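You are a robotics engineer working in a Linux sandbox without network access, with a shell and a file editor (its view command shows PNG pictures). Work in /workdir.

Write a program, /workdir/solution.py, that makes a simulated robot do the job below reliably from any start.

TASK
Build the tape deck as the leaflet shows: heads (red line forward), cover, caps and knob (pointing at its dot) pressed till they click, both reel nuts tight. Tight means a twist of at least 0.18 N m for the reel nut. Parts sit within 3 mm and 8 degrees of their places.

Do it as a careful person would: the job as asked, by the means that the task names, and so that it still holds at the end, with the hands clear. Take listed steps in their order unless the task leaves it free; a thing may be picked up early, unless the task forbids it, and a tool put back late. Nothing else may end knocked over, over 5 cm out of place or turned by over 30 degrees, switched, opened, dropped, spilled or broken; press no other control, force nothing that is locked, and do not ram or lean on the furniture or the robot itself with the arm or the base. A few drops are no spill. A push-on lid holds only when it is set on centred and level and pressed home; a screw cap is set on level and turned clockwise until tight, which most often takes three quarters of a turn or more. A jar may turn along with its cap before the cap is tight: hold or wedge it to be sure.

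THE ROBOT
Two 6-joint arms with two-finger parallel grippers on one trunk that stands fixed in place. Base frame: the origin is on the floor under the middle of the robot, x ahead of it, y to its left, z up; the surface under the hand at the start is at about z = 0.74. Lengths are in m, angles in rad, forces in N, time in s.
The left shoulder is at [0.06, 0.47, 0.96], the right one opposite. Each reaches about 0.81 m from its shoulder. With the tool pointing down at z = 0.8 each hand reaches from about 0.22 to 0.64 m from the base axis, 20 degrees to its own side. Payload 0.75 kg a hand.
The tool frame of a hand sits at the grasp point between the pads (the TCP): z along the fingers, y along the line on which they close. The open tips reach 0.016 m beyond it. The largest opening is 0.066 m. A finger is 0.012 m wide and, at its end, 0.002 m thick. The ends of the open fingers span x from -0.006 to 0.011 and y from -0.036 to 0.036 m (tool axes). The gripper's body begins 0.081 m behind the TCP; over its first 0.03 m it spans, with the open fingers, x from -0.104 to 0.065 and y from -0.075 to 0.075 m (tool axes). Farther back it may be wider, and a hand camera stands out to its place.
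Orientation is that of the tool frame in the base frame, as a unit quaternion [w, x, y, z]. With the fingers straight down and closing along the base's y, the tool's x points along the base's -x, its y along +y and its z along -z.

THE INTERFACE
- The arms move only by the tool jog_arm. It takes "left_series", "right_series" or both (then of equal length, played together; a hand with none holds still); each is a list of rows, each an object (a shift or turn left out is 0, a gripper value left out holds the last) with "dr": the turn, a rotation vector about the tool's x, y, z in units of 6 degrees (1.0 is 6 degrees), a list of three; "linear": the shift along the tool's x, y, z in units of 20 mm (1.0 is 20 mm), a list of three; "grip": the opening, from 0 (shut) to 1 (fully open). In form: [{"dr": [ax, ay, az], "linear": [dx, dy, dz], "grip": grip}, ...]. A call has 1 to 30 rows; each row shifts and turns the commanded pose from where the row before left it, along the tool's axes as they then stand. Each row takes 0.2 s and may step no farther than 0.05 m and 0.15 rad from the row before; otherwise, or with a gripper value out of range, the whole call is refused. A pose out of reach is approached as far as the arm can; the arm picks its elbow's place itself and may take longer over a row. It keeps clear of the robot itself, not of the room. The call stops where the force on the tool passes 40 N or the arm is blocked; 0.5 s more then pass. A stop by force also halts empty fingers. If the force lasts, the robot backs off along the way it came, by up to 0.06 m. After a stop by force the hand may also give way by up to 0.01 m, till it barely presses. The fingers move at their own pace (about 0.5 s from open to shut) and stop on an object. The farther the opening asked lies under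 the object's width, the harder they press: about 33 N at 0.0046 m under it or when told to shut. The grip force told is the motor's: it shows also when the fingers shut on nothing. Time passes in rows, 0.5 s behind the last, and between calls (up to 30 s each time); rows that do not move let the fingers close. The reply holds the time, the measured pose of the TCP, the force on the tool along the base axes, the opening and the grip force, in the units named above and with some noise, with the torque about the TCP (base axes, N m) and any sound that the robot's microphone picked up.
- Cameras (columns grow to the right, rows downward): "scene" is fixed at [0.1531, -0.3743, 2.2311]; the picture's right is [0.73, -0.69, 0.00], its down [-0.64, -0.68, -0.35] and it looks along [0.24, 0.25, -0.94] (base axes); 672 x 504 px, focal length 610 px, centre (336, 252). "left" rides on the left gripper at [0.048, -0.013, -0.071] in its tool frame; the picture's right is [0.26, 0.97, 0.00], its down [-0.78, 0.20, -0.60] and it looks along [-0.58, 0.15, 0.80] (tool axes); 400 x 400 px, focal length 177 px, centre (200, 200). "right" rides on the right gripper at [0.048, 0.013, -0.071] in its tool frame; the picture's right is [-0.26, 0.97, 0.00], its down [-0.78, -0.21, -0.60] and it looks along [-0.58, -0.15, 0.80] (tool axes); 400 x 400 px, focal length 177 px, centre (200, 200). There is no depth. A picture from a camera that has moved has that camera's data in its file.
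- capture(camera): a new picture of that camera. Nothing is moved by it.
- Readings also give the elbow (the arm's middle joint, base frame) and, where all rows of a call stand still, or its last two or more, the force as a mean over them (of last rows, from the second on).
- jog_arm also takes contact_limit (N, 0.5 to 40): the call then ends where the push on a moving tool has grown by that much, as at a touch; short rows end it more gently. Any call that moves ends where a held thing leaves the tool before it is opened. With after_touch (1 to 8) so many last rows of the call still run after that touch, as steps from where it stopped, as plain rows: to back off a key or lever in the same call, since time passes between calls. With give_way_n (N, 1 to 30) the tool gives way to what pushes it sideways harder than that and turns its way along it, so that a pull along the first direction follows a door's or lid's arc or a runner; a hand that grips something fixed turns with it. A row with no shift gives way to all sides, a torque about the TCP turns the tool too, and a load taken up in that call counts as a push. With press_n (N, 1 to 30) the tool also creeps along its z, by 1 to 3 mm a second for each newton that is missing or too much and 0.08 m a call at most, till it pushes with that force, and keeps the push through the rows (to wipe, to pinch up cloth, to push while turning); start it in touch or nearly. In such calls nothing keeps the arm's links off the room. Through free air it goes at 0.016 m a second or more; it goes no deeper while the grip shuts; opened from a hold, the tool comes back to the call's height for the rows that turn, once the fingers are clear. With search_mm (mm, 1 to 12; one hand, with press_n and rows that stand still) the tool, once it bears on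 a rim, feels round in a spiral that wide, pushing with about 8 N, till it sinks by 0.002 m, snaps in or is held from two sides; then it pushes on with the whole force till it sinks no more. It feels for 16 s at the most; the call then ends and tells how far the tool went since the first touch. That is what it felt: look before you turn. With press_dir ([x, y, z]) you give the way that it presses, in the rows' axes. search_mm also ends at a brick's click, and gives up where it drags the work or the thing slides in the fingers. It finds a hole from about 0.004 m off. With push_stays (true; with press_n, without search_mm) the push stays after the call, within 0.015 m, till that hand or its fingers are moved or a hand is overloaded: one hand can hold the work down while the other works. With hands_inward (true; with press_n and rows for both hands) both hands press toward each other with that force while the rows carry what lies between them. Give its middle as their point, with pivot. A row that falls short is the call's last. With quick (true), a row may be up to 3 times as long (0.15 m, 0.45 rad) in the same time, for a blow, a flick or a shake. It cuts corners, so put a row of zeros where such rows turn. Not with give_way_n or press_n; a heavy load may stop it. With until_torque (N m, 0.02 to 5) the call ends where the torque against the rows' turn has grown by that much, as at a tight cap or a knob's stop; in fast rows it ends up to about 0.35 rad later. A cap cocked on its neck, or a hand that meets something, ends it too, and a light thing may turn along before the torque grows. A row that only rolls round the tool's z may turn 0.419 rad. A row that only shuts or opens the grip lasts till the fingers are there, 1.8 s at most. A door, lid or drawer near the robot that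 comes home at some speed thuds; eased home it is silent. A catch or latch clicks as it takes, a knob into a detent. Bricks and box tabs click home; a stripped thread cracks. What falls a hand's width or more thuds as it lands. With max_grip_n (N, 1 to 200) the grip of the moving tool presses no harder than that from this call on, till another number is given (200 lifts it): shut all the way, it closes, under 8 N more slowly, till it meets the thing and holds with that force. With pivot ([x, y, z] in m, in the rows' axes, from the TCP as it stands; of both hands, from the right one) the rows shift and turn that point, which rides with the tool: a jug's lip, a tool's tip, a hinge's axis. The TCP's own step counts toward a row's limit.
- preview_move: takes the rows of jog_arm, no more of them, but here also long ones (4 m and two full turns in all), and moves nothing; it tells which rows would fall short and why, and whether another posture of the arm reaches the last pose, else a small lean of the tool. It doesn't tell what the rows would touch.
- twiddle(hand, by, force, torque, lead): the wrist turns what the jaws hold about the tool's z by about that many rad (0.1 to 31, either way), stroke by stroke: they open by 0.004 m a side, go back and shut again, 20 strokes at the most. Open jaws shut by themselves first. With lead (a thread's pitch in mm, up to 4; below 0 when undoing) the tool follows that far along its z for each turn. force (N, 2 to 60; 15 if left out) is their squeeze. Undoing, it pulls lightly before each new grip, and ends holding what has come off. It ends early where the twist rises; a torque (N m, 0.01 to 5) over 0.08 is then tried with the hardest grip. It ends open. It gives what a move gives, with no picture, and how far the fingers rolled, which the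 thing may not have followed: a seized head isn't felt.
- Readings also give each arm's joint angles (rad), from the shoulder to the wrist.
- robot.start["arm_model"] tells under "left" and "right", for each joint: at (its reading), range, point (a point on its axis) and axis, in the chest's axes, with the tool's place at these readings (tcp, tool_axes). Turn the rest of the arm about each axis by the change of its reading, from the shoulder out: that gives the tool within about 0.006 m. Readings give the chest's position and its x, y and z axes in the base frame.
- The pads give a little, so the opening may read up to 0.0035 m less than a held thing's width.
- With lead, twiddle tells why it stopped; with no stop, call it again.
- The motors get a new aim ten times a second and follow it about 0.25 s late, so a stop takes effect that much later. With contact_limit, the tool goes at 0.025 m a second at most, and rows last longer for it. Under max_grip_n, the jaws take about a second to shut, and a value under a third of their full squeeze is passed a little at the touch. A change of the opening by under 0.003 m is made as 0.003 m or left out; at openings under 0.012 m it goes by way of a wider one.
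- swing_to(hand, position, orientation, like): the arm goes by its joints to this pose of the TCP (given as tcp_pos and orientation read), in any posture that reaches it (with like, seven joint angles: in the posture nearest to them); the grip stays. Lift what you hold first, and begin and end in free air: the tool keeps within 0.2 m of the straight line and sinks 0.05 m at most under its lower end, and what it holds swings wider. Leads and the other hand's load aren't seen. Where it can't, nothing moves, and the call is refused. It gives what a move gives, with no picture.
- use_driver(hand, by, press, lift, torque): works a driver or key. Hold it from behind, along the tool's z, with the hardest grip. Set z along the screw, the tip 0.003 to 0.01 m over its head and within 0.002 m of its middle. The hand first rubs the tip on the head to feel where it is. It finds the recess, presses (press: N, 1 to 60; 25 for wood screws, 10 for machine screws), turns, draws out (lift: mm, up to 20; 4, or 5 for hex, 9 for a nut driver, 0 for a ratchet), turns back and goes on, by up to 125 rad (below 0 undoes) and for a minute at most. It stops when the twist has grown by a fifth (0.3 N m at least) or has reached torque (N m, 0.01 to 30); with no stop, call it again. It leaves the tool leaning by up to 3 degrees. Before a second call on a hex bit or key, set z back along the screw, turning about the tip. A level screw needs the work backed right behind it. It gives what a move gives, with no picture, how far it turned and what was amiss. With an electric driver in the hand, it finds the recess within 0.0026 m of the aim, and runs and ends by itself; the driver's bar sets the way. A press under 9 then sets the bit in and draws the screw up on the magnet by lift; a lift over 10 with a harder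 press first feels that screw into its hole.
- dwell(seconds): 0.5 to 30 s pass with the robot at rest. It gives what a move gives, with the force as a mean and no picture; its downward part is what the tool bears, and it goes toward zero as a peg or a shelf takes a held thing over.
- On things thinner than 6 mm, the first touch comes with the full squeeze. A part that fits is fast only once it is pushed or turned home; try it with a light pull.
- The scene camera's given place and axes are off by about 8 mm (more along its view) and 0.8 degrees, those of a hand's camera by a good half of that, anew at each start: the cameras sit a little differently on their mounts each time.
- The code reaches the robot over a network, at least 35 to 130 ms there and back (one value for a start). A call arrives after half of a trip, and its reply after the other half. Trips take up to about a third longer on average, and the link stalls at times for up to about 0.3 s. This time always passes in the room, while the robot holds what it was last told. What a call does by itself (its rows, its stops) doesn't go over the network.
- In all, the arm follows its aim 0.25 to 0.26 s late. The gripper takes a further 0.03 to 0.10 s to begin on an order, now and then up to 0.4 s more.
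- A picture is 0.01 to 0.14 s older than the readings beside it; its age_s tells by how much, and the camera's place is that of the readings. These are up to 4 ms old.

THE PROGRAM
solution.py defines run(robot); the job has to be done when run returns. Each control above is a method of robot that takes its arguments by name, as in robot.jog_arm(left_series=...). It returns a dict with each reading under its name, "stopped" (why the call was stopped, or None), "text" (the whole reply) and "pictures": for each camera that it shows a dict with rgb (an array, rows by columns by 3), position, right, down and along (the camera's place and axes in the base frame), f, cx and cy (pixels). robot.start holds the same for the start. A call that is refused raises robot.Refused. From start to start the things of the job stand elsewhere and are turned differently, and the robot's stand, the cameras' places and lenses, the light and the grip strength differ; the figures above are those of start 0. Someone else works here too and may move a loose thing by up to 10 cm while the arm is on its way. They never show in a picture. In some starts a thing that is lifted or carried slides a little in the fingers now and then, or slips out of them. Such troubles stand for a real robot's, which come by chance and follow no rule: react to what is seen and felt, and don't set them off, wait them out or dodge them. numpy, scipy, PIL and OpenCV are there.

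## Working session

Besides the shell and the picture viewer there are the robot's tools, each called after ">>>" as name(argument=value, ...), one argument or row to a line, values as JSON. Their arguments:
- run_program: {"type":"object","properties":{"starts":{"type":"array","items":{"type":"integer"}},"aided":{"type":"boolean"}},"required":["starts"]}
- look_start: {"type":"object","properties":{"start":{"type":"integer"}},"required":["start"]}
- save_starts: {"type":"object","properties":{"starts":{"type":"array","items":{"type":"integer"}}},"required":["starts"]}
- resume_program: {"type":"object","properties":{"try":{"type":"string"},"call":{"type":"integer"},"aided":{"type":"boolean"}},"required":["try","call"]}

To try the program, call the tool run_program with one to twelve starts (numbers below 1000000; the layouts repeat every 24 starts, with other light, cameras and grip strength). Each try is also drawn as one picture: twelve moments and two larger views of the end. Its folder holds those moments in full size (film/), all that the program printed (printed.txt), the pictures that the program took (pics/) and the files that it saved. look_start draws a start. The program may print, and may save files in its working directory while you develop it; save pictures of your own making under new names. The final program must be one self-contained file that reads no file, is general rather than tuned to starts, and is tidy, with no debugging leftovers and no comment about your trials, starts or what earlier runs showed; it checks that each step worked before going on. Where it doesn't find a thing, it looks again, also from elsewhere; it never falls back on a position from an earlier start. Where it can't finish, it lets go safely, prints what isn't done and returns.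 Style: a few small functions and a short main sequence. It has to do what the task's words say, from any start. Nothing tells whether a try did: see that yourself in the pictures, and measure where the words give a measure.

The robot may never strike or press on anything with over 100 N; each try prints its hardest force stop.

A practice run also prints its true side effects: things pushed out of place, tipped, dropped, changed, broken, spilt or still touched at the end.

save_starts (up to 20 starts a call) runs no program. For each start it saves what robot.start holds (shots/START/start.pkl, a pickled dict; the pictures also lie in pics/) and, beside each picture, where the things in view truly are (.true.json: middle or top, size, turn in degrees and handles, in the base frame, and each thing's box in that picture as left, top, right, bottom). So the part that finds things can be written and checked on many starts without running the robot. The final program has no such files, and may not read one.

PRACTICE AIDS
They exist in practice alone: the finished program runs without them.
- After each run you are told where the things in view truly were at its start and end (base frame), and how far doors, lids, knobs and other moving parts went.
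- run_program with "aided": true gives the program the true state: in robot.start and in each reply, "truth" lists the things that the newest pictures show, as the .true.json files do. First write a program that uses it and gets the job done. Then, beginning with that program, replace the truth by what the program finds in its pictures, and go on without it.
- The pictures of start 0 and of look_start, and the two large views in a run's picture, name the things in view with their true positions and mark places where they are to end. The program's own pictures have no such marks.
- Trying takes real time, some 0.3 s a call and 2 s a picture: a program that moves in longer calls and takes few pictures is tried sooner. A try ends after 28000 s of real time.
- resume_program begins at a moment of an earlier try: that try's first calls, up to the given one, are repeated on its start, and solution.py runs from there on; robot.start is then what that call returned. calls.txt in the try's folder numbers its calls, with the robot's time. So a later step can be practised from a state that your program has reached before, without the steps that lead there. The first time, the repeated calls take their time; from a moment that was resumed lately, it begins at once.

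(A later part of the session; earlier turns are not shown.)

```bash
cd /workdir && cat src/d_calib.py src/e_kinds.py src/f_vision.py
```

```text
# ---------------------------------------------------------------- pictures and calibration

def sample(image, uv):
    """Bilinear look-up; zero outside the picture."""
    flat = np.float32(uv).reshape(-1, uv.shape[-2], 2)
    values = cv2.remap(image, flat, None, cv2.INTER_LINEAR)
    return values.reshape(uv.shape[:-1] + image.shape[2:])


class Picture:
    """A hand camera's picture, with the arm's state when it was taken."""

    def __init__(self, arm, data):
        self.arm, self.q, self.width = arm, arm.q.copy(), arm.width
        self.rgb, self.focal = np.float32(data['rgb']), data['f']
        self.centre, self.layers = np.array([data['cx'], data['cy']]) - .5, {}
        self.update()

    def update(self):
        """Takes the camera's pose from the arm's calibration, and marks what the fingers leave in view."""
        self.camera = self.arm.tool(self.q) @ self.arm.mount()
        self.view, self.up = inv(self.camera), EZ
        self.free = np.ones(self.rgb.shape[:2], np.float32)
        for finger in finger_points(self.width):
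            uv = self.pixels(place(inv(self.arm.mount()), finger))
            cv2.fillConvexPoly(self.free, cv2.convexHull(np.int32(np.clip(uv, -3000, 3000))), 0)
        self.free = cv2.erode(self.free, np.ones((5, 5)), borderValue=0)

    def from_hand(self):
        """Makes the tool's frame the one in which the picture is used."""
        self.camera, self.view, self.up = self.arm.mount(), inv(self.arm.mount()), self.arm.tool(self.q)[2, :3]
        return self

    def pixels(self, points):
        return points[..., :2] / np.maximum(points[..., 2:], .004) * self.focal + self.centre

    def project(self, points):
        return self.pixels(place(self.view, points))


def strokes(corners, count):
    """Points along the given line pieces, with a second point a little further along each."""
    t = np.linspace(.03, .97, count)[:, None]
    return (np.concatenate([a + t * (b - a) for a, b in corners]),
            np.concatenate([a + t * (b - a) + MM * unit(b - a) for a, b in corners]))


PLATE_CORNERS = np.array([[1, 1, 0], [1, -1, 0], [-1, -1, 0], [-1, 1, 0]]) * np.r_[PLATE, 0]
PLATE_EDGES = strokes(np.stack([PLATE_CORNERS, np.roll(PLATE_CORNERS, -1, 0)], 1), 50)
FINGER_LINES = np.array([[(-13.5, 36.5, -15), (-3.5, 33.7, 12.5)], [(-.5, 33.2, 15.8), (6.5, 33, 15.2)],
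                         [(6.8, 38.7, 15.5), (10, 45.3, 0)]]) * MM
FINGER_EDGES = strokes([*FINGER_LINES[:, ::-1], *(FINGER_LINES * [1, -1, 1])], 8)


def find_steps(picture, image, free, view, edges, reach):
    """Where the image steps from bright to dark across the projected edges (dark lies left of their way)."""
    points = place(view, edges[0])
    uv = picture.pixels(points)
    along = unit(picture.pixels(place(view, edges[1])) - uv)
    normal = along[:, ::-1] * [1, -1]
    s = np.arange(-reach - 2, reach + 2.01, .5)
    probes = uv[:, None] + s[:, None] * normal[:, None]
    profile = np.mean([sample(image, probes + k * along[:, None]) for k in (-1, 0, 1)], 0)
    seen = sample(free, probes) > .99
    step = (profile[:, :-4] - profile[:, 4:]) * seen[:, :-4] * seen[:, 4:]
    strong = step * (profile[:, :-4] > 1.4 * profile[:, 4:]) * np.exp(-.5 * (s[2:-2] / reach) ** 2)
    best = np.clip(strong.argmax(1), 2, step.shape[1] - 3)
    peak = np.take_along_axis(step, best[:, None] + np.arange(-2, 3), 1)
    weight = np.maximum(peak - .5 * peak.max(1, keepdims=True), 1e-9)
    offset = s[best + 2] + .5 * weight @ np.arange(-2, 3) / weight.sum(1)
    seen = seen[:, len(s) // 2 - 4] & seen[:, len(s) // 2 + 4] & (points[:, 2] > .02)
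    return seen & (peak[:, 2] > 25) & (strong.max(1) > 10), uv + offset[:, None] * normal, normal, seen


def edge_evidence(picture, image, free, view_of, edges, cal, reach):
    """Normal equations that a picture's edges give for the calibration, and the share of edges that fit."""
    view = view_of(cal)
    good, found, normal, seen = find_steps(picture, image, free, view, edges, reach)
    error, J = slopes(lambda x: ((picture.pixels(place(twist(x) @ view, edges[0][good])) - found[good])
                                 * normal[good]).sum(1), np.zeros(6))
    scale = max(.5, reach / 4)
    weight = 1 / (scale ** 2 + error ** 2)
    H, g = J.T @ (J * weight[:, None]), J.T @ (weight * error)
    wobble = inv(np.eye(6) + H * np.repeat([.15 * MM, .001], 3) ** 2)
    K = slopes(lambda c: untwist(view_of(c) @ inv(view)), cal)[1]
    return K.T @ wobble @ H @ K, K.T @ wobble @ g, (abs(error) < 1).sum() / max(seen.sum(), 20)


def calibrate(arm, pictures, prior, reaches, with_fingers=False):
    """Fits the arm's calibration to the plate's edges (and the fingers'); returns how well the worst picture fits."""
    mean, information = prior[0], inv(prior[1])
    sources = [(p, p.rgb.min(2), p.free, lambda c, p=p: inv(arm.tool(p.q, c) @ arm.mount(c)), PLATE_EDGES) for p in pictures]
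    if with_fingers:
        brightest = np.max([p.rgb.mean(2) for p in pictures], 0)
        sources.append((pictures[0], brightest, np.ones_like(brightest), lambda c: inv(arm.mount(c)), FINGER_EDGES))
    for reach in reaches:
        H, g, fits = zip(*[edge_evidence(*source, arm.cal, reach) for source in sources])
        arm.doubt = inv(information + sum(H))
        arm.cal = arm.cal - arm.doubt @ (sum(g) + information @ (arm.cal - mean))
    for p in pictures:
        p.update()
    return min(fits)


def spot_deck(picture):
    """Shift of the white plate with its dark head block from where the calibration has it."""
    cell = 5 * MM
    x, y = np.meshgrid(np.arange(-90, 91) * cell, np.arange(-110, 111) * cell, indexing='ij')
    uv = picture.project(np.stack([x, y, 0 * x], -1))
    blue, seen = sample(picture.rgb.min(2), uv), sample(picture.free, uv)
    white = (np.clip(blue / np.percentile(blue[seen > .5], 95), .3, .7) - .5) * seen
    x, y = x[55:-55, 70:-70], y[55:-55, 70:-70]
    pattern = np.where((abs(x) < PLATE[0]) & (abs(y) < PLATE[1]), 1., -1.5)
    pattern[(abs(x + .068) < .02) & (abs(y - .012) < .058)] = -3
    score = cv2.filter2D(np.float32(white), -1, np.float32(pattern), borderType=cv2.BORDER_CONSTANT)
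    return np.r_[(np.unravel_index(score.argmax(), score.shape) - np.array([90, 110])) * cell, 0]


def find_deck(arm, room):
    """Finds the deck from high above; returns the picture and the calibration that was assumed before."""
    for side, ahead in ((0, 0), (0, -.08), (.12, 0), (-.12, 0), (0, .08)):
        middle = arm.shoulder - arm.cal[:3]
        arm.travel(arm.aim_camera(np.array([ahead, side, 0]), .42, room), room)
        picture = arm.snap()
        arm.guess_deck(middle + spot_deck(picture))
        prior = arm.cal, arm.doubt
        if calibrate(arm, [picture], prior, (20, 16, 12, 8, 5, 3, 3)) > .6:
            return picture, prior
        arm.guess_deck(middle)
    raise Trouble('the deck is not to be seen')


def plate_colour(pictures):
    """The white plate's colour relative to its green: the cast of light and camera."""
    points = np.stack(grid(np.linspace(0, .12, 8), np.linspace(-.14, .14, 12), [0]), -1)
    colours = np.concatenate([sample(p.rgb, p.project(points))[sample(p.free, p.project(points)) > .9] for p in pictures])
    return np.median(colours / (colours[:, 1:2] + 1), 0)


def learn_arm(arm, room):
    """Looks at the deck with the wrist in many postures, to learn the arm's errors and where the deck is."""
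    first, prior = find_deck(arm, room)
    pictures = [first]
    outward = np.arctan2(*-arm.cal[1::-1])
    for heading, distance, x in ((2.6, .34, 0), (1.7, .3, -.04), (.8, .26, 0), (0, .3, 0), (-.8, .26, -.04), (-1.7, .3, 0), (-2.6, .24, -.04)):
        target = np.array([x, -.04 * arm.side, 0])
        arm.travel(arm.aim_camera(target, distance, room, heading=outward + heading * arm.side), room)
        pictures.append(arm.snap())
        calibrate(arm, pictures[-1:], (arm.cal, arm.doubt), (20, 12, 6))
        calibrate(arm, pictures, prior, (6, 4, 3))
    if calibrate(arm, pictures, prior, (12, 8, 5, 3, 2, 2), with_fingers=True) < .5:
        raise Trouble(f'the {arm.name} camera does not agree with its arm')
    arm.white = plate_colour(pictures)
    return pictures



# ---------------------------------------------------------------- what the parts look like (sizes in mm)

def circle(radius, count=20):
    a = np.arange(count) * 2 * np.pi / count
    return np.c_[np.cos(a), np.sin(a), 0 * a] * radius


def rows(*columns):
    """Table whose columns are points, directions or numbers, repeated where only one is given."""
    columns = [np.atleast_2d(np.asarray(c, np.float32)) for c in columns]
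    count = max(len(c) for c in columns)
    return np.hstack([np.broadcast_to(c, (count, c.shape[1])) for c in columns])


class Shape:
    """Edges (point, piece, the two faces' normals, worth inside the outline) and painted spots (point, normal, area)."""

    def __init__(self, size, paint, is_round, mirror=False):
        """A mirror shows its paint only where it reflects what is above."""
        self.size, self.paint, self.is_round, self.mirror = np.array(size) * MM, paint, is_round, mirror
        self.edges, self.spots = np.zeros((0, 13), np.float32), {}
        half = np.array(size) / 2
        self.scale = np.sqrt(size[0] * size[1]) * MM
        if is_round:
            self.hull = np.r_[circle(half[0], 12) + half[2] * EZ, circle(half[0], 12) - half[2] * EZ] * MM
        else:
            self.hull = box_points(*np.c_[-half, half])

    def edge(self, points, pieces, one, other, worth=1.):
        self.edges = np.r_[self.edges, rows(points * MM, pieces * MM, one, other, worth)]
        return self

    def spot(self, paint, points, normal, area, neutral=.5):
        """Adds spots that count for a pose where the paint shows more than neutral, else against it."""
        points = np.atleast_2d(points)
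        new = rows(points * MM, normal, area * MM ** 2 / len(points), neutral)
        self.spots[paint] = np.r_[self.spots.get(paint, new[:0]), new]
        return self

    def ring(self, radius, z, normal, other, worth=1., count=20):
        around = circle(1, count)
        return self.edge(around * radius + z * EZ, np.cross(EZ, around) * radius * 2 * np.pi / count, normal, other, worth)

    def band(self, paint, inner, outer, z, normal, worth=1., neutral=.5, count=10):
        radii = np.sqrt(inner ** 2 + (outer ** 2 - inner ** 2) * np.array([.2, .65]))
        points = np.r_[circle(radii[0], count), place(turn(EZ, np.pi / count), circle(radii[1], count))] + z * EZ
        return self.spot(paint, points, normal, worth * np.pi * (outer ** 2 - inner ** 2), neutral)


def cylinder(diameter, height, paint, holes=(0, 0), hub=0, mirror=False):
    """A round part with holes of these diameters in top and bottom."""
    shape, r, around = Shape((diameter, diameter, height), paint, True, mirror), diameter / 2, circle(1)
    for up, hole in zip((EZ, -EZ), holes):
        z = up[2] * height / 2
        shape.ring(r, z, up, around, .7).band(paint, max(hole, hub) / 2 + .5, r, z, up)
        if hole:
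            shape.ring(hole / 2, z, up, up, count=10).band('hole', 0, hole * .4, z, up, 3, .3, 2)
        if hub:
            shape.ring(hub / 2, z, up, up, count=10).band('brass', hole / 2 + 1, hub / 2, z, up, 2, count=5)
        before, after = (place(turn(EZ, a), around) for a in (-np.pi / 20, np.pi / 20))
        shape.edge(around * r + z / 2 * EZ, EZ * height / 2, before, after, 0)
        shape.spot(paint, around[::2] * r + z / 2 * EZ, around[::2], np.pi * r * height)
    return shape


def cuboid(size, paint, bevel=0., mirror=False, count=5):
    shape, half = Shape(size, paint, False, mirror), np.array(size) / 2
    t = (np.arange(count)[:, None] + .5) / count * 2 - 1
    for a, b, c in (np.roll(np.eye(3), k, 0) for k in range(3)):
        for i, j in ((1, 1), (1, -1), (-1, 1), (-1, -1)):
            shape.edge((i * a + j * b + t * c) * (half - .3 * bevel), 2 * c * half / count, i * a, j * b, .5)
        u, v = np.array(grid([-.65, 0, .65], [-.65, 0, .65]))[..., None]
        for i in (1, -1):
            shape.spot(paint, (u * a + v * b + i * c) * half, i * c, 4 * (a @ half) * (b @ half))
    return shape


def painted_line(shape, paint, start, end, normal, worth):
    """A thin line that stands out from what is beside it."""
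    points = np.linspace(start, end, 6)
    beside = 3.5 * unit(np.cross(normal, np.subtract(end, start)))
    shape.spot(paint, points, normal, worth, .15)
    return shape.spot(paint, np.r_[points + beside, points - beside], normal, -worth, 0)


def head(paint, mirror=False):
    shape = cuboid((22, 20, 20), paint, 2, mirror)
    painted_line(shape, 'red', (-10, 0, 10), (-2, 0, 10), EZ, 200)
    painted_line(shape, 'red', (-11, 0, -7), (-11, 0, 9), -EX, 300)
    plug = cuboid((8, 12, 8), 'green').spots['green']
    shape.spot('green', plug[:, :3] / MM - 14 * EZ, plug[:, 3:6], 1000, 0)
    shape.hull = np.r_[shape.hull, box_points((-4, 4), (-6, 6), (-18, -17))]
    return shape


def knob():
    shape = painted_line(cylinder(25, 17, 'black', (0, 5)), 'white', (2, 0, 8.5), (12, 0, 8.5), EZ, 300)
    return painted_line(shape, 'white', (12.5, 0, -1), (12.5, 0, 8), EX, 100)


def cover():
    """A box that is open below and at the front."""
    shape = cuboid((48, 124.5, 35), 'teal', count=8)
    front = shape.edges[:, 0] < -23 * MM
    shape.edges[front & (shape.edges[:, 2] < -17 * MM), :3] += [0, 0, 31.5 * MM]
    spots = shape.spots['teal']
    spots[spots[:, 3] < -.5, 6:] *= [-.5, 1]
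    return shape


def reel(paint):
    shape = Shape((127, 127, 12), paint, True)
    for up in (EZ, -EZ):
        z = 6 * up[2]
        shape.ring(63.7, z, up, circle(1, 40), count=40).ring(3.4, z, up, up, count=10)
        shape.band(paint, 53, 63, z, up, 2, count=20).band(paint, 6, 18, z, up, 2)
    return shape


SHAPES = {
    'full reel': reel('steel'), 'empty reel': reel('blue'), 'cover': cover(),
    'reel table': cylinder(49.3, 16, 'black', (8, 8)), 'reel nut': cylinder(28, 18, 'red', (0, 8)),
    'cap': cylinder(15.6, 13, 'green', (0, 5)), 'guide roller': cylinder(26.6, 14, 'steel', (5.4, 5.4), mirror=True),
    'pinch roller': cylinder(31.4, 14, 'black', (4.6, 4.6), 15.3), 'spacer': cylinder(16.3, 10, 'brass', (4.6, 4.6), mirror=True),
    'knob': knob(),
    'erase head': head('black'), 'record head': head('brass', True), 'play head': head('steel'),
    'left tray': cuboid((119, 189, 12), 'pine', count=8), 'right tray': cuboid((119, 209, 12), 'pine', count=8),
    'leaflet': cuboid((297, 420, 1), 'steel', count=12), 'stand': cylinder(72, 36, 'pine')}


# ---------------------------------------------------------------- finding a shape's pose in pictures

BLURS = (3.2, 1.5, 0)
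RANDOM = np.random.default_rng(0)


def paint_map(picture, name):
    """How much each pixel looks like a paint, from 0 to 1."""
    r, g, b = np.moveaxis(picture.rgb / np.float32(picture.arm.white), -1, 0)
    red, blue = np.log((r + 12) / (g + 12)), np.log((b + 12) / (g + 12))
    purple, warm = red + blue, (red - blue) / 2
    return {'red': lambda: ramp(purple, .12, .45) * ramp(red, .1, .3) * ramp(r, 10, 40),
            'green': lambda: ramp(red, .1, -.1) * ramp(blue, -.04, -.16) * ramp(purple, -.15, -.35),
            'blue': lambda: ramp(warm, -.05, -.25) * ramp(blue, .1, .25),
            'teal': lambda: ramp(red, -.03, -.15) * ramp(abs(blue - .02), .25, .12) * ramp(purple, 0, -.1),
            'brass': lambda: np.maximum(ramp(purple, -.1, -.3) * ramp(red, -.2, -.08), .6 * ramp(g, 215, 240)),
            'pine': lambda: ramp(purple, -.02, -.12) * ramp(warm, .04, .14) * ramp(g, 50, 90),
            'steel': lambda: ramp(abs(warm), .2, .1) * ramp(abs(purple - .03), .2, .1) * ramp(g, 25, 85),
            'white': lambda: ramp(abs(warm), .3, .15) * ramp(g / (cv2.GaussianBlur(g, (0, 0), 3) + 5), 1, 1.4),
            'black': lambda: ramp(abs(warm) + g / 1000, .28, .17) * ramp(abs(purple - .04), .3, .15) * ramp(g, 170, 80),
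            'hole': lambda: ramp(g / (cv2.GaussianBlur(g, (0, 0), 3) + 5), .9, .4)}[name]()


def edge_map(rgb):
    """Direction (as a doubled angle) and sharpness of colour edges, near 1 on any clear edge."""
    r, g, b = np.moveaxis(cv2.GaussianBlur(rgb, (0, 0), .6), -1, 0)
    level = cv2.GaussianBlur(r + g + b, (0, 0), 2.5) + 60
    shares = np.stack([r - g, b - g], -1) / (r + g + b + 40)[..., None]
    slope = [cv2.Scharr(np.dstack([r + g + b, shares]), -1, *d, scale=1 / 32) for d in ((1, 0), (0, 1))]
    dx, dy = (np.dstack([s[..., 0] / level, 6 * s[..., 1:]]) for s in slope)
    doubled = np.dstack([(dy * dy - dx * dx).sum(2), -2 * (dx * dy).sum(2)])
    size = np.sqrt(np.hypot(doubled[..., 0], doubled[..., 1])) + 1e-6
    return doubled / (size * (cv2.dilate(size, np.ones((3, 3))) + .07))[..., None]


def layer(picture, name, level):
    """A picture's map of edges or of one paint at a level of blur, in thousandths."""
    if (name, level) not in picture.layers:
        if BLURS[level]:
            gain = 1 + .45 * BLURS[level] if name == 'edges' else 1
            made = gain * cv2.GaussianBlur(np.float32(layer(picture, name, 2)), (0, 0), BLURS[level] * (1 if name == 'edges' else .6))
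        elif name == 'edges':
            made = 1000 * edge_map(picture.rgb) * picture.free[..., None]
        else:
            made = 1000 * paint_map(picture, name) * picture.free
        picture.layers[name, level] = np.int16(made)
    return picture.layers[name, level]


def look_up(image, u, v):
    return cv2.remap(image, u, v, cv2.INTER_LINEAR)


def agreement(shape, poses, picture, level):
    """How well each pose of the shape explains the picture: about 1 where all fits, 0 where nothing is seen."""
    M = np.float32(picture.view @ poses)
    R, t = M[:, :3, :3], M[:, :3, 3:]
    eye = -(t * R).sum(1)
    focal, (cx, cy) = np.float32(picture.focal), np.float32(picture.centre)
    size = np.float32(shape.scale * focal / max(np.median(t[:, 2]), .03))

    def project(points):
        x, y, z = np.moveaxis((R.reshape(-1, 3) @ points.T).reshape(len(R), 3, -1) + t, 1, 0)
        zoom = focal / np.maximum(z, .01)
        return x * zoom, y * zoom, zoom

    def facing(points, normals):
        return eye @ normals.T - (points * normals).sum(1)

    E = shape.edges
    u, v, zoom = project(E[:, :3])
    du, dv, dz = np.moveaxis((R.reshape(-1, 3) @ E[:, 3:6].T).reshape(len(R), 3, -1), 1, 0)
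    du, dv = du - u * dz / focal, dv - v * dz / focal
    length = np.sqrt(du * du + dv * dv) + np.float32(1e-9)
    one, other = facing(E[:, :3], E[:, 6:9]) > 0, facing(E[:, :3], E[:, 9:12]) > 0
    found = look_up(layer(picture, 'edges', level), u + cx, v + cy)
    fits = (found[..., 0] * (du * du - dv * dv) + found[..., 1] * (2 * du * dv)) / (1000 * length)
    fits -= np.float32(.15) * length * look_up(picture.free, u + cx, v + cy)
    score = (fits * zoom * ((one ^ other) + (one & other) * E[:, 12])).sum(1) / (3.5 * size)
    middle = t[:, :2, 0] * focal / t[:, 2]
    across = np.sign((u - middle[:, :1]) * dv - (v - middle[:, 1:]) * du) * (.06 * size + 1) / length
    inside, outside = (look_up(layer(picture, shape.paint, level), u + cx + k * dv, v + cy - k * du) for k in (-across, across))
    seen = look_up(picture.free, u + cx + across * dv, v + cy - across * du)
    score += ((inside - outside) * seen * length * zoom * (one ^ other)).sum(1) / (9000 * size)
    for paint, S in shape.spots.items():
        u, v, zoom = project(S[:, :3])
        area = np.maximum(facing(S[:, :3], S[:, 3:6]), 0) * zoom * zoom * zoom * (S[:, 6] / focal)
        if shape.mirror and paint in (shape.paint, 'hole'):
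            view, up = unit(eye), np.float32(picture.up @ poses[:, :3, :3])
            area *= .2 + .8 * ramp(2 * (view @ S[:, 3:6].T) * (up @ S[:, 3:6].T) - (view * up).sum(1)[:, None], -.1, .3)
        shown = look_up(layer(picture, paint, level), u + cx, v + cy) / np.float32(1000) - S[:, 7]
        score += (shown * area * look_up(picture.free, u + cx, v + cy)).sum(1) / size ** 2 * (.4 if paint == shape.paint else 1)
    return score


def jitter(poses, noise):
    """Poses shifted and turned about their own origins, along the axes of the frame they are given in."""
    moved = poses.copy()
    moved[:, :3, :3] = Rotation.from_rotvec(noise[:, 3:]).as_matrix() @ poses[:, :3, :3]
    moved[:, :3, 3] += noise[:, :3]
    return moved


def surprise(poses, expected, shifts, angle):
    """What it costs poses to differ from the expected one, given the usual shifts along the axes and the usual turn."""
    moved = (poses[:, :3, 3] - expected[:3, 3]) / shifts
    turned = norm(poses[:, :3, :3] - expected[:3, :3], axis=(1, 2)) / (2 ** .5 * angle)
    return .05 * (np.log1p(moved ** 2).sum(1) + np.log1p(turned ** 2))


def search(shape, pictures, starts, spread, count=600, rounds=9, cost=lambda poses: 0):
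    """Best pose and its agreement, sought around the starts; spread gives the doubt in shift and turn."""
    spread = np.array(spread, float)
    pixel = np.mean([norm(p.camera[:3, 3] - starts[0, :3, 3]) / p.focal for p in pictures])
    one_pixel = np.repeat([pixel, pixel / (.6 * shape.scale)], 3)
    poses = starts[np.arange(count) % len(starts)]
    poses, kept = jitter(poses, RANDOM.normal(size=(count, 6)) * spread), poses[:0]
    few = max(count // 4, 60)
    for step in np.geomspace(max(2.5, .03 * shape.scale / pixel), .12, rounds):
        level = 0 if step > 2 else 1 if step > .8 else 2
        poses = np.r_[kept, poses]
        score = np.mean([agreement(shape, poses, p, level) for p in pictures], 0)
        order = np.argsort(cost(poses) - score)
        kept = poses[order[:max(3, int(few * min(step, 2.5) / 12))]]
        noise = RANDOM.normal(size=(few, 6)) * np.minimum(.6 * step * one_pixel, .5 * spread)
        poses = jitter(kept[np.arange(few) % len(kept)], noise)
    return kept[0], score[order[0]]
```

```bash
cd /workdir && cat src/g_scene.py src/h_plan.py src/i_steps.py
```

```text
# ---------------------------------------------------------------- the things on the table

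COUNTS = {'spacer': 3, 'cap': 3, 'guide roller': 2, 'reel table': 2, 'reel nut': 2}
TRAYS, REELS = ('left tray', 'right tray'), ('full reel', 'empty reel')
FIXTURES, LARGE = TRAYS + ('leaflet', 'stand'), REELS + ('cover', 'reel table')
SMALL = tuple(kind for kind in SHAPES if kind not in FIXTURES + LARGE)
PEGS = {'left tray': [(-29, 72), (-29, 27), (-29, -17)], 'right tray': [(30, 80), (30, 28), (30, -26)]}
TRAY, STAND = TABLE + 12 * MM, TABLE + 36 * MM
YAWS = turn(EZ, np.arange(36) * 10 * DEG)
LIKELY, SURE = .45, .5      # agreement of a part with pictures from afar and from close by
TABLE_EDGE = .135
UNSEEN = [block((-300, 300), (-700, 700), 0)] + [block((200 + 25 * i, 600), (-330, 330), -25 + 45 * i) for i in range(6)]


def over_deck(points, margin=0.):
    return (abs(points[..., :2]) < PLATE + margin).all(-1)


class Part:
    def __init__(self, kind, pose, score=1.):
        self.kind, self.shape, self.pose, self.score = kind, SHAPES[kind], pose, score
        self.checked = self.fitted = False

    @property
    def middle(self):
        return self.pose[:3, 3]

    def top(self):
        return place(self.pose, self.shape.hull)[:, 2].max()

    def merit(self):
        """Of two parts seen in one place, the one that explains more."""
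        return (self.score - .2) * self.shape.scale ** .5

    def outlines(self):
        """Point sets that stand for the part in a Room."""
        if self.kind == 'leaflet':
            return [place(self.pose, box_points((x, x + 50), (-220, 220), (0, 10), 1000)) for x in range(-160, 140, 50)]
        if self.kind in TRAYS:
            return [place(self.pose, P) for P in [self.shape.hull] + [disc(*peg, 3, 12) for peg in PEGS[self.kind]]]
        if self.on_stand():
            return self.stand().outlines()
        return [place(self.pose, P) for P in np.split(self.shape.hull, [8] if self.kind.endswith('head') else [])]

    def on_stand(self):
        return self.kind in REELS and STAND < self.middle[2] < STAND + .012

    def stand(self):
        return Part('stand', shift(*self.middle[:2], (TABLE + STAND) / 2))

    def covers(self, points, margin=0.):
        """Whether points lie within the part's outline."""
        local = abs(place(inv(self.pose), points))
        if self.shape.is_round:
            local[..., 0], local[..., 1] = norm(local[..., :2], axis=-1), 0
        return (local < self.shape.size / 2 + margin).all(-1)

    def overlaps(self, other):
        return ((self.kind in FIXTURES) == (other.kind in FIXTURES)
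                and (self.covers(other.middle, 3 * MM) or other.covers(self.middle, 3 * MM)))


def missing(parts, kinds=LARGE + SMALL):
    return [kind for kind in kinds if sum(p.kind == kind for p in parts) < COUNTS.get(kind, 1)]


def room_of(parts):
    roofs = [(p.middle, 64 * MM, 6.5 * MM) for p in parts if p.on_stand()]
    return Room(DECK + [points for p in parts for points in p.outlines()], roofs)


def lying(shape, R):
    """The shape turned by R, with its lowest point at height zero."""
    return shift(z=-place(R, shape.hull)[:, 2].min()) @ R


def rests(kind):
    """The ways in which a kind of thing lies on a level surface."""
    shape, upright, flipped, side = SHAPES[kind], np.eye(4), turn(EX, np.pi), turn(EX, np.pi / 2)
    if kind == 'leaflet':
        return [lying(shape, turn(EY, -60 * DEG))]
    if kind in FIXTURES + REELS:
        return [lying(shape, upright)]
    if kind.endswith('head'):
        return [shift(z=10 * MM)] + [lying(shape, R) for R in (upright, flipped, *(side @ YAWS[::9]))]
    if kind == 'knob':
        return [lying(shape, R) for R in (upright, flipped, *(side @ YAWS[::9]))]
    if kind == 'cover':
        return [lying(shape, R) for R in (upright, flipped, turn(EY, np.pi / 2), turn(EY, -np.pi / 2))]
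    return [lying(shape, R) for R in ((upright, flipped, side) if kind in ('cap', 'reel nut') else (upright, side))]


def leanings(kind):
    """Ways in which a small round part may lean on something."""
    tilts = (20, 35, 55) if kind in SMALL and SHAPES[kind].is_round else ()
    return [lying(SHAPES[kind], turn(EX, tilt * DEG)) for tilt in tilts]


def all_ways(kind):
    return rests(kind) + leanings(kind)


def floors(kind, spot, parts):
    """Heights of what a thing at that spot may lie on."""
    if kind in FIXTURES:
        return [TABLE]
    lowest = [0.] if over_deck(spot, .005) else [STAND, TABLE] if kind in REELS else [TABLE]
    return lowest + [p.top() for p in parts if p.kind in TRAYS + LARGE and p.covers(np.r_[spot[:2], p.middle[2]], .015)]


def resting_starts(kind, spot, parts, ways):
    """For each of some ways to lie at a spot, poses to start a search from."""
    yaws = YAWS[np.arange(-2, 3)] if kind in FIXTURES else YAWS
    return [shift(*spot[:2], z) @ yaws @ way for z in floors(kind, spot, parts) for way in ways]


def sight(picture, points, parts):
    """How well a picture shows the points: from nearby, from above, and not behind fingers, deck or reels."""
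    ray = picture.camera[:3, 3] - points

    def at_height(z):
        return points + ray * (z - points[..., 2:]) / ray[..., 2:]
    hidden = over_deck(at_height(0), .004) & (points[..., 2] < 0)
    for reel in (p for p in parts if p.on_stand()):
        hidden |= reel.covers(at_height(reel.middle[2])) & (points[..., 2] < STAND)
    steep = np.maximum(ray[..., 2], 0) / norm(ray, axis=-1)
    return sample(picture.free, picture.project(points)) * ~hidden * steep ** 4 / (ray * ray).sum(-1)


def best_views(pictures, point, parts, count=4):
    worth = np.array([sight(p, point[None], parts)[0] for p in pictures])
    return [pictures[i] for i in np.argsort(-worth)[:count] if worth[i] > .08 * worth.max()]


class Overview:
    """Pictures laid together over the table, to tell where a paint shows."""
    CELL = 3 * MM

    def __init__(self, pictures, parts, deck_too):
        self.pictures, self.parts, self.looks = pictures, parts, {}
        x, y = np.meshgrid(np.arange(-.32, .4, self.CELL), np.arange(-.7, .76, self.CELL), indexing='ij')
        self.points = np.stack([x, y, 0 * x], -1)
        self.points[..., 2] = np.where(over_deck(self.points, .004), 0, TABLE)
        self.allowed = (x > pictures[0].arm.cal[0] + TABLE_EDGE) & (deck_too | (self.points[..., 2] < 0))
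        for leaflet in (p for p in parts if p.kind == 'leaflet'):
            local = place(inv(leaflet.pose), self.points)
            self.allowed &= (local[..., 2] > .008) | (abs(local[..., 1]) > .33)

    def evidence(self, paint, height):
        if height not in self.looks:
            points = self.points + height * EZ
            self.looks[height] = [(np.float32(p.project(points)), np.float32(sight(p, points, self.parts) * self.allowed))
                                  for p in self.pictures]
        shown = sum(sample(layer(p, paint, 2), uv) * worth for p, (uv, worth) in zip(self.pictures, self.looks[height]))
        return shown / (1000 * sum(worth for _, worth in self.looks[height]) + 500)

    def patches(self, paint, size, heights, count):
        """The spots that look most like a patch of that paint and size."""
        maps, size = [self.evidence(paint, h) for h in heights], size / self.CELL
        blobs = np.max([cv2.GaussianBlur(m, (0, 0), .3 * size) - cv2.GaussianBlur(m, (0, 0), .6 * size) for m in maps], 0)
        peaks = np.argwhere((blobs == cv2.dilate(blobs, np.ones((int(size * .6) * 2 + 1,) * 2))) & (blobs > .04))
        return [self.points[i] + heights[0] * EZ for i in sorted(map(tuple, peaks), key=lambda i: -blobs[i])[:count]]

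    def candidates(self, kind):
        shape = SHAPES[kind]
        if kind not in SMALL:
            return self.patches(shape.paint, shape.scale, (.048, .024) if kind in REELS else (.024,), 5)
        spots = []
        for paint in {'black': ('black', 'steel', 'brass'), 'steel': ('steel', 'black')}.get(shape.paint, [shape.paint]):
            for new in self.patches(paint, .02, (.012, .024), 14 if paint == shape.paint else 10):
                if all(norm(new - old) > .01 for old in spots):
                    spots.append(new)
        return spots

    def sightings(self, kind, ways):
        """Likely places of a kind of thing that lies in one of these ways, as parts, the best first."""
        spots = [s for s in self.candidates(kind) if not any(p.covers(s) for p in self.parts if p.kind not in FIXTURES)]
        found, distinct = [guess(kind, best_views(self.pictures, s, self.parts), s, self.parts, ways) for s in spots], []
        for part in sorted(filter(None, found), key=lambda part: -part.score):
            if not any(part.overlaps(p) for p in self.parts + distinct):
                distinct.append(part)
        return distinct


def guess(kind, pictures, spot, parts, ways):
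    """A part of that kind near the spot, if the pictures allow for one."""
    if pictures:
        starts, doubt = np.concatenate(resting_starts(kind, spot, parts, ways)), .002 + .1 * SHAPES[kind].scale
        pose, score = search(SHAPES[kind], pictures[:2], starts, [doubt, doubt, 0, 0, 0, .1], max(400, 4 * len(starts)), 4)
        if score > .5 * LIKELY:
            starts[:, :2, 3] = pose[:2, 3]
            return Part(kind, *search(SHAPES[kind], pictures, starts, [doubt / 2, doubt / 2, 0, 0, 0, .1], 900))


def find_leaflet(pictures):
    views = best_views(pictures, np.array([.3, 0, 0]), [])
    starts = shift(.37, 0, TABLE) @ rests('leaflet')[0]
    return Part('leaflet', *search(SHAPES['leaflet'], views, starts[None], [.04, .07, 0, 0, 0, .25], 3000, 14))


def take_stock(pictures, parts):
    """Adds to the parts the things that the pictures show, the plainest kinds first."""
    for kinds, ways in ((TRAYS, rests), (LARGE, rests), (('reel nut', 'cap'), rests), (SMALL, rests), (SMALL, all_ways)):
        overview = Overview(pictures, parts, False)
        found = [new for kind in missing(parts, kinds) for new in overview.sightings(kind, ways(kind))]
        for new in sorted(found, key=Part.merit, reverse=True):
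            if new.score > LIKELY and missing(parts, [new.kind]) and not any(new.overlaps(p) for p in parts):
                parts.append(new)


def tilt(pose, other):
    """Angle between the ways up of two poses, as seen from the part."""
    return angle_between(pose[2, :3], other[2, :3])


def locate(kind, pictures, spot, parts):
    """A part near a spot: lying in one of its ways, or leaning if that fits clearly better."""
    def fits(ways, parts):
        found = [search(shape, pictures, starts, [4 * MM, 4 * MM, 0, 0, 0, .1], 700, 7) for starts in resting_starts(kind, spot, parts, ways)]
        return [pose for pose, _ in sorted(found, key=lambda f: -f[1])]
    shape = SHAPES[kind]
    poses = fits(rests(kind), parts)
    level = max((Part(kind, *search(shape, pictures, pose[None], [MM, MM, 0, 0, 0, .05], 300)) for pose in poses[:3]), key=Part.merit)
    starts = np.array(poses[:4])
    starts[:, :3, 3] = level.middle
    leaning = max((Part(kind, *search(shape, pictures, np.array(s), [2 * MM, 2 * MM, 2 * MM, a, a, a], 1800, 12))
                   for s, a in ((starts, .4), (fits(leanings(kind), [])[:2], .1)) if len(s)), key=Part.merit)
    ground = room_of(parts).above(leaning.middle + circle(shape.size.max() / 2 + 2 * MM), 0)
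    gain = .06 if np.ptp(ground) > 2 * MM else .2
    return leaning if leaning.score > level.score + gain and tilt(leaning.pose, level.pose) > 9 * DEG else level


def identify(kind, pictures, spot, parts):
    """The part at a spot: of the expected kind, unless another kind explains the pictures clearly better."""
    part = locate(kind, pictures, spot, parts)
    rivals = [guess(other, pictures, spot, parts, rests(other)) for other in SMALL if other != kind] if kind in SMALL else []
    say('identify', kind, '%.2f' % part.score, [(r.kind, round(float(r.score), 2)) for r in rivals if r and r.overlaps(part)])
    rivals = [r for r in rivals if r and r.overlaps(part) and r.score > SURE and r.merit() > 1.15 * part.merit()]
    return locate(max(rivals, key=Part.merit).kind, pictures, spot, parts) if rivals else part


# ---------------------------------------------------------------- choosing grasps

HOVER = 55 * MM
SPACE = np.array([5, 2.5]) * MM     # room left beside a part by the open fingers: as a rule, and at the least
REGRASP = 2.5
AT_TIP = shift(-TIP_MIDDLE, 0, -TIP)


class Grasps:
    """Tool poses in a part's frame, each with the width that it spans and its cost; at a rim they come from the side."""

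    def __init__(self, frames, widths, costs=0., at_rim=False):
        self.frames, self.widths, self.costs, self.at_rim = frames, np.broadcast_to(widths, len(frames)), costs, at_rim


def flank_grasps(kind):
    """Fingers on two flanks, pitched about the line on which they close, and reaching more or less far down."""
    shape = SHAPES[kind]
    spins = {'knob': np.arange(0, 360, 15), 'cover': [90, 270]}.get(kind, [0] if shape.is_round else [0, 90, 180, 270])
    spin, pitch, depth = grid(np.radians(spins), np.arange(-180, 180, 7.5 if shape.is_round else 10) * DEG, [-.3, .1, .4, .7])
    frames = turn(EZ, spin) @ turn(EY, np.pi + pitch) @ shift(z=depth * min(shape.size[2] / 2, .01)) @ AT_TIP
    if kind == 'cover':
        frames = shift(z=14 * MM) @ frames
    return Grasps(frames, shape.size[0] if shape.is_round else abs(frames[:, :3, 1]) @ shape.size, .7 - depth)


def rim_grasps(slopes):
    """A reel's rim between the fingers, which slope down towards its hub."""
    slope, side = grid(np.radians(slopes), [np.pi / 2, -np.pi / 2])
    width = 12 * MM * (1 + np.sin(slope)) / np.cos(slope)
    frames = (shift(-63.5 * MM, 0, -6 * MM) @ turn(EY, np.pi / 2 + slope) @ shift(-width / 2, 0, 12 * MM)
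              @ turn(EZ, side) @ AT_TIP)
    return Grasps(frames, width, 3 * abs(slope), True)


def fingertip_pushes(shape):
    """The shut fingers with their lowest corner on the middle of a part's top."""
    pitch = np.arange(-45, 46, 7.5) * DEG
    return Grasps(shift(z=shape.size[2] / 2 + 3 * MM) @ turn(EY, np.pi + pitch) @ shift(x=4 * MM * np.sign(pitch)) @ AT_TIP, 0.)


def alike(kind, pose):
    """All poses in which the part looks and works the same."""
    if not SHAPES[kind].is_round or kind == 'knob':
        return pose[None]
    level = pose @ turn(EZ, np.arctan2(pose[2, 1], pose[2, 0]))
    return level @ (turn(EZ, np.arange(72) * 5 * DEG) if kind in REELS else YAWS)


class Reaches:
    """How the arm can get at a part in each of some poses with each of some grasps."""

    def __init__(self, arm, poses, grasps, room, load=None):
        """With load (the part's hull) the hand may also come and go slantwise, along its fingers."""
        self.arm, self.grasps, self.poses, self.room = arm, grasps, poses, room
        size = len(poses), len(grasps.frames)
        self.cost, self.q = np.full(size, np.inf), np.zeros(size + (6,))
        self.way, self.space = np.zeros(size + (3,)), np.zeros(size)
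        rises = np.einsum('pi,gij->pgj', poses[:, 2, :3], grasps.frames[:, :3, :3])
        p, g = np.nonzero((rises[..., 2] < -.42) & (abs(rises[..., 1]) < .55) | grasps.at_rim)
        if not grasps.at_rim:
            self.consider(p, g, False, load)
        if grasps.at_rim or load is not None:
            self.consider(p, g, True, load)

    def posture(self, tools, ways):
        """The better wrist posture for each tool pose and the way to it, with its cost."""
        q = self.arm.solve(tools)
        cost = strain(q)
        for way in [ways, EZ][:1 + self.grasps.at_rim]:
            over = self.arm.solve(frame(p=HOVER * way) @ tools)
            cost = np.maximum(cost, strain(over)) + np.where(abs(q - over).max(-1) < .7, 0, np.inf)
        return q[np.arange(len(q)), cost.argmin(1)], cost.min(1)

    def leeway(self, tools, ways, width, loads):
        """The space that the fingers have beside the part on their way; zero where something is in that way."""
        room, i, space = self.room, np.arange(len(tools)), np.zeros(len(tools))
        for height in (0, .01, .02, .035, HOVER):
            lift = frame(p=height * ways[i])
            free = room.fingers(lift @ tools[i], OPEN if height == HOVER else width + 2 * SPACE[1])
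            if height in (0, HOVER):
                free = np.minimum(free, room.clearance(lift @ tools[i], width))
            if loads is not None and height:
                free = np.minimum(free, room.above(place(lift, loads[i]), 0).min(-1))
            i = i[free > MM]
        roomy = np.min([room.fingers(frame(p=h * ways[i]) @ tools[i], width + 2 * SPACE[0], 2) for h in (0, .015)], 0) > MM
        space[i] = np.where(roomy, *SPACE)
        return space

    def consider(self, p, g, slantwise, load):
        tools = self.poses[p] @ self.grasps.frames[g]
        ways = -tools[:, :3, 2] if slantwise else np.broadcast_to(EZ, (len(p), 3))
        q, cost = self.posture(tools, ways)
        if not self.grasps.at_rim:
            gaze = angle_between(-tools[:, 2, :3], self.arm.mount()[:3, 2])
            cost += 2.4 * (1 + tools[:, 2, 2]) + 4 * abs(tools[:, 2, 1]) + .3 * gaze ** 2 + slantwise
        space = np.zeros(len(p))
        for width in np.unique(self.grasps.widths.round(4)):
            i = np.nonzero((cost < self.cost[p, g]) & (abs(self.grasps.widths[g] - width) < 1e-4))[0]
            space[i] = self.leeway(tools[i], ways[i], width, None if load is None else place(self.poses[p[i]], load))
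        cost += np.select([space == SPACE[0], space > 0], [0, 1.2], np.inf)
        cost[space > 0] += ramp(self.room.body(tools[space > 0], 6), .012, 0)
        i = cost < self.cost[p, g]
        self.cost[p[i], g[i]], self.q[p[i], g[i]], self.way[p[i], g[i]], self.space[p[i], g[i]] = cost[i], q[i], ways[i], space[i]

    def best(self, extra=0.):
        """The cheapest move, given what else each pose or grasp costs."""
        total = self.cost + extra
        return Move(self, np.unravel_index(total.argmin(), total.shape), total.min())


class Move:
    """One way for an arm to get at a part: the empty hand comes and goes along way, the full one along lift."""

    def __init__(self, reaches, index, cost):
        self.arm, self.cost, self.pose, self.q = reaches.arm, cost, reaches.poses[index[0]].copy(), reaches.q[index]
        self.grasp, self.width = reaches.grasps.frames[index[1]], reaches.grasps.widths[index[1]]
        self.way, self.opening = reaches.way[index], self.width + 2 * reaches.space[index]
        self.lift = EZ if reaches.grasps.at_rim else self.way

    def tool(self, offset=np.zeros(3)):
        return frame(p=offset) @ self.pose @ self.grasp


def cheapest(moves):
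    return min(moves, key=lambda move: move.cost)


def free_spots(part, room, edge):
    """Free level places to put a part down: near where it is, on the deck, and in front of the deck."""
    x, y = grid(np.arange(edge + .04, .2, .01), np.arange(-.55, .56, .01))
    spots = np.c_[x, y, np.where(over_deck(np.c_[x, y]), 0, TABLE)]
    radius = part.shape.size.max() / 2 + .004
    around = spots[:, None] + np.concatenate([circle(radius * k, 12) for k in (.01, .5, 1)])
    crowding = sum((room.above(spots[:, None] + circle(radius + r, 20), 6) < -MM).mean(1) for r in (.005, .02, .04))
    level = (abs(room.above(around, 2)) < MM).all(1)
    costs = [np.where(level, norm(spots[:, :2] - aim, axis=1) + .5 * crowding, np.inf)
             for aim in (part.middle[:2], (.03, 0), (-.16, 0))]
    return spots[np.unique([c.argmin() for c in costs])]


class Plan:
    """The cheapest ways to bring a part to its goal, putting it down between grasps where one grasp won't do."""

    def __init__(self, arms, part, step, room, whim=0.):
        """With whim, chance has a say among grasps that are nearly as good as the best."""
        self.arms, self.part, self.room, self.whim, self.stops = arms, part, room, whim, None
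        self.grasps = rim_grasps([-4]) if part.kind in REELS else flank_grasps(part.kind)
        self.goals = [shift(z=h) @ alike(part.kind, step.goal) for h in step.releases]
        self.onward = {arm: self.to_goal(arm, self.grasps, self.goals[::2])[0] for arm in arms}

    def to_goal(self, arm, grasps, goals):
        """What it costs each grasp to end at the goal or just above it, and the best move of all."""
        options = [(Reaches(arm, poses, grasps, self.room), 250 * (poses[0, 2, 3] - goals[0][0, 2, 3])) for poses in goals]
        return np.min([r.cost.min(0) + extra for r, extra in options], 0), cheapest(r.best(extra) for r, extra in options)

    def add_stops(self):
        """Works out, for places to put the part down, what it costs to go on from them."""
        kind, yaws = self.part.kind, YAWS[::2]
        ways = rests(kind)
        ways = [ways[1], *ways[3:]] if kind.endswith('head') else ways[:1] + ways[2:3] * (kind in ('cap', 'reel nut', 'knob'))
        spots = free_spots(self.part, self.room, self.arms[0].cal[0] + TABLE_EDGE)
        self.stops = np.concatenate([frame(p=spot) @ yaws @ way for spot in spots for way in ways])
        costs = {arm: Reaches(arm, self.stops, self.grasps, self.room).cost for arm in self.arms}
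        for _ in range(3):
            self.after = REGRASP + np.min([(costs[a] + self.grasps.costs + self.onward[a]).min(1) for a in self.arms], 0)
            if len(self.goals[0]) > 1:
                upright = self.after.reshape(-1, len(yaws))[::len(ways)]
                upright[:] = upright.min(1, keepdims=True)
            for arm in self.arms:
                self.onward[arm] = np.minimum(self.onward[arm], (costs[arm] + self.after[:, None]).min(0))

    def first_move(self):
        part = self.part
        grasps = rim_grasps([25, 29, 33, 38]) if self.grasps.at_rim else self.grasps
        loose = part.shape.hull if part.middle[2] < TRAY + 2 * MM and not grasps.at_rim else None
        reaches = [Reaches(arm, alike(part.kind, part.pose), grasps, self.room, loose) for arm in self.arms]
        chance = self.whim * RANDOM.random(reaches[0].cost.shape) ** .1
        while True:
            move = cheapest(r.best(grasps.costs + chance + np.resize(self.onward[r.arm], len(grasps.frames))) for r in reaches)
            if self.stops is not None or grasps.at_rim or move.cost < 2 + REGRASP:
                break
            self.add_stops()
        if np.isinf(move.cost):
            raise Trouble(f'no way to grasp the {part.kind}')
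        return move

    def to_stop(self, arm, held):
        if self.stops is None:
            self.add_stops()
        return cheapest(Reaches(arm, shift(z=h) @ self.stops, held, self.room).best(np.minimum(self.after, 30)[:, None] + 250 * h)
                        for h in (0, 1.5 * MM, 3 * MM))

    def next_move(self, move, finish=True):
        """Where to take the part that is held as in that move, and whether that is its goal."""
        held = Grasps(move.grasp[None], move.width, at_rim=self.grasps.at_rim)
        final = best = self.to_goal(move.arm, held, self.goals)[1]
        if not held.at_rim and (final.cost > 2 + REGRASP or self.stops is not None or not finish):
            best = cheapest([self.to_stop(move.arm, held)] + [final] * finish)
        if np.isinf(best.cost):
            raise Trouble(f'no place for the {self.part.kind}')
        return best, best is final


def screw_stroke(arms, pose, room):
    """The longest clockwise sweep round a nut, as the move that begins it and the joint angles along it."""
    grasps, options = flank_grasps('reel nut'), []
    poses = pose @ YAWS[::-1]
    for arm in arms:
        reaches = Reaches(arm, poses, grasps, room)
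        for first, g in np.argwhere(np.isfinite(reaches.cost)):
            turns = (first + np.arange(13)) % len(poses)
            q, cost = reaches.q[turns, g], reaches.cost[turns, g]
            steps = np.argmin(np.r_[np.isfinite(cost[1:]) & (abs(np.diff(q, axis=0)).max(1) < .45), False])
            if steps:
                options.append((cost[:steps + 1].mean() + grasps.costs[g] + 20 / steps, reaches, (first, g), steps))
    if not options:
        raise Trouble('no way to turn the nut')
    cost, reaches, index, steps = min(options, key=lambda option: option[0])
    return Move(reaches, index, cost), steps * 10 * DEG


# ---------------------------------------------------------------- the leaflet's steps

class Step:
    """A kind of part, the place of its middle, how far it slides into that place (all mm), and whether it clicks."""

    def __init__(self, kind, spot, height, slide, clicks=False):
        self.kind, self.goal, self.slide, self.clicks = kind, frame(p=np.r_[spot, height] * MM), slide * MM, clicks
        self.force = 20 if clicks else 4
        self.releases = np.array([0, 1.5, 3] if slide < 20 or clicks else [0, 2.5, 5, 8, 11]) * MM


POSTS = GUIDE_POSTS + [PINCH_POST]
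NUT_TIGHT = 37.5 * MM
STEPS = ([Step(kind, socket, 20, 8, True) for kind, socket in zip(('erase head', 'record head', 'play head'), SOCKETS)]
         + [Step('cover', SOCKETS[1], 17.5, 30, True), Step('knob', KNOB_SHAFT, 10, 10.5, True)]
         + [Step('spacer', post, 5, 33) for post in POSTS]
         + [Step(kind, post, 17, 23) for kind, post in zip(('guide roller', 'guide roller', 'pinch roller'), POSTS)]
         + [Step('cap', post, 30.5, 9, True) for post in POSTS]
         + [Step('reel table', spindle, 8, 37) for spindle in SPINDLES]
         + [Step(kind, spindle, 22, 21) for kind, spindle in zip(REELS, SPINDLES)]
         + [Step('reel nut', spindle, 43.5, 2.5) for spindle in SPINDLES])
```

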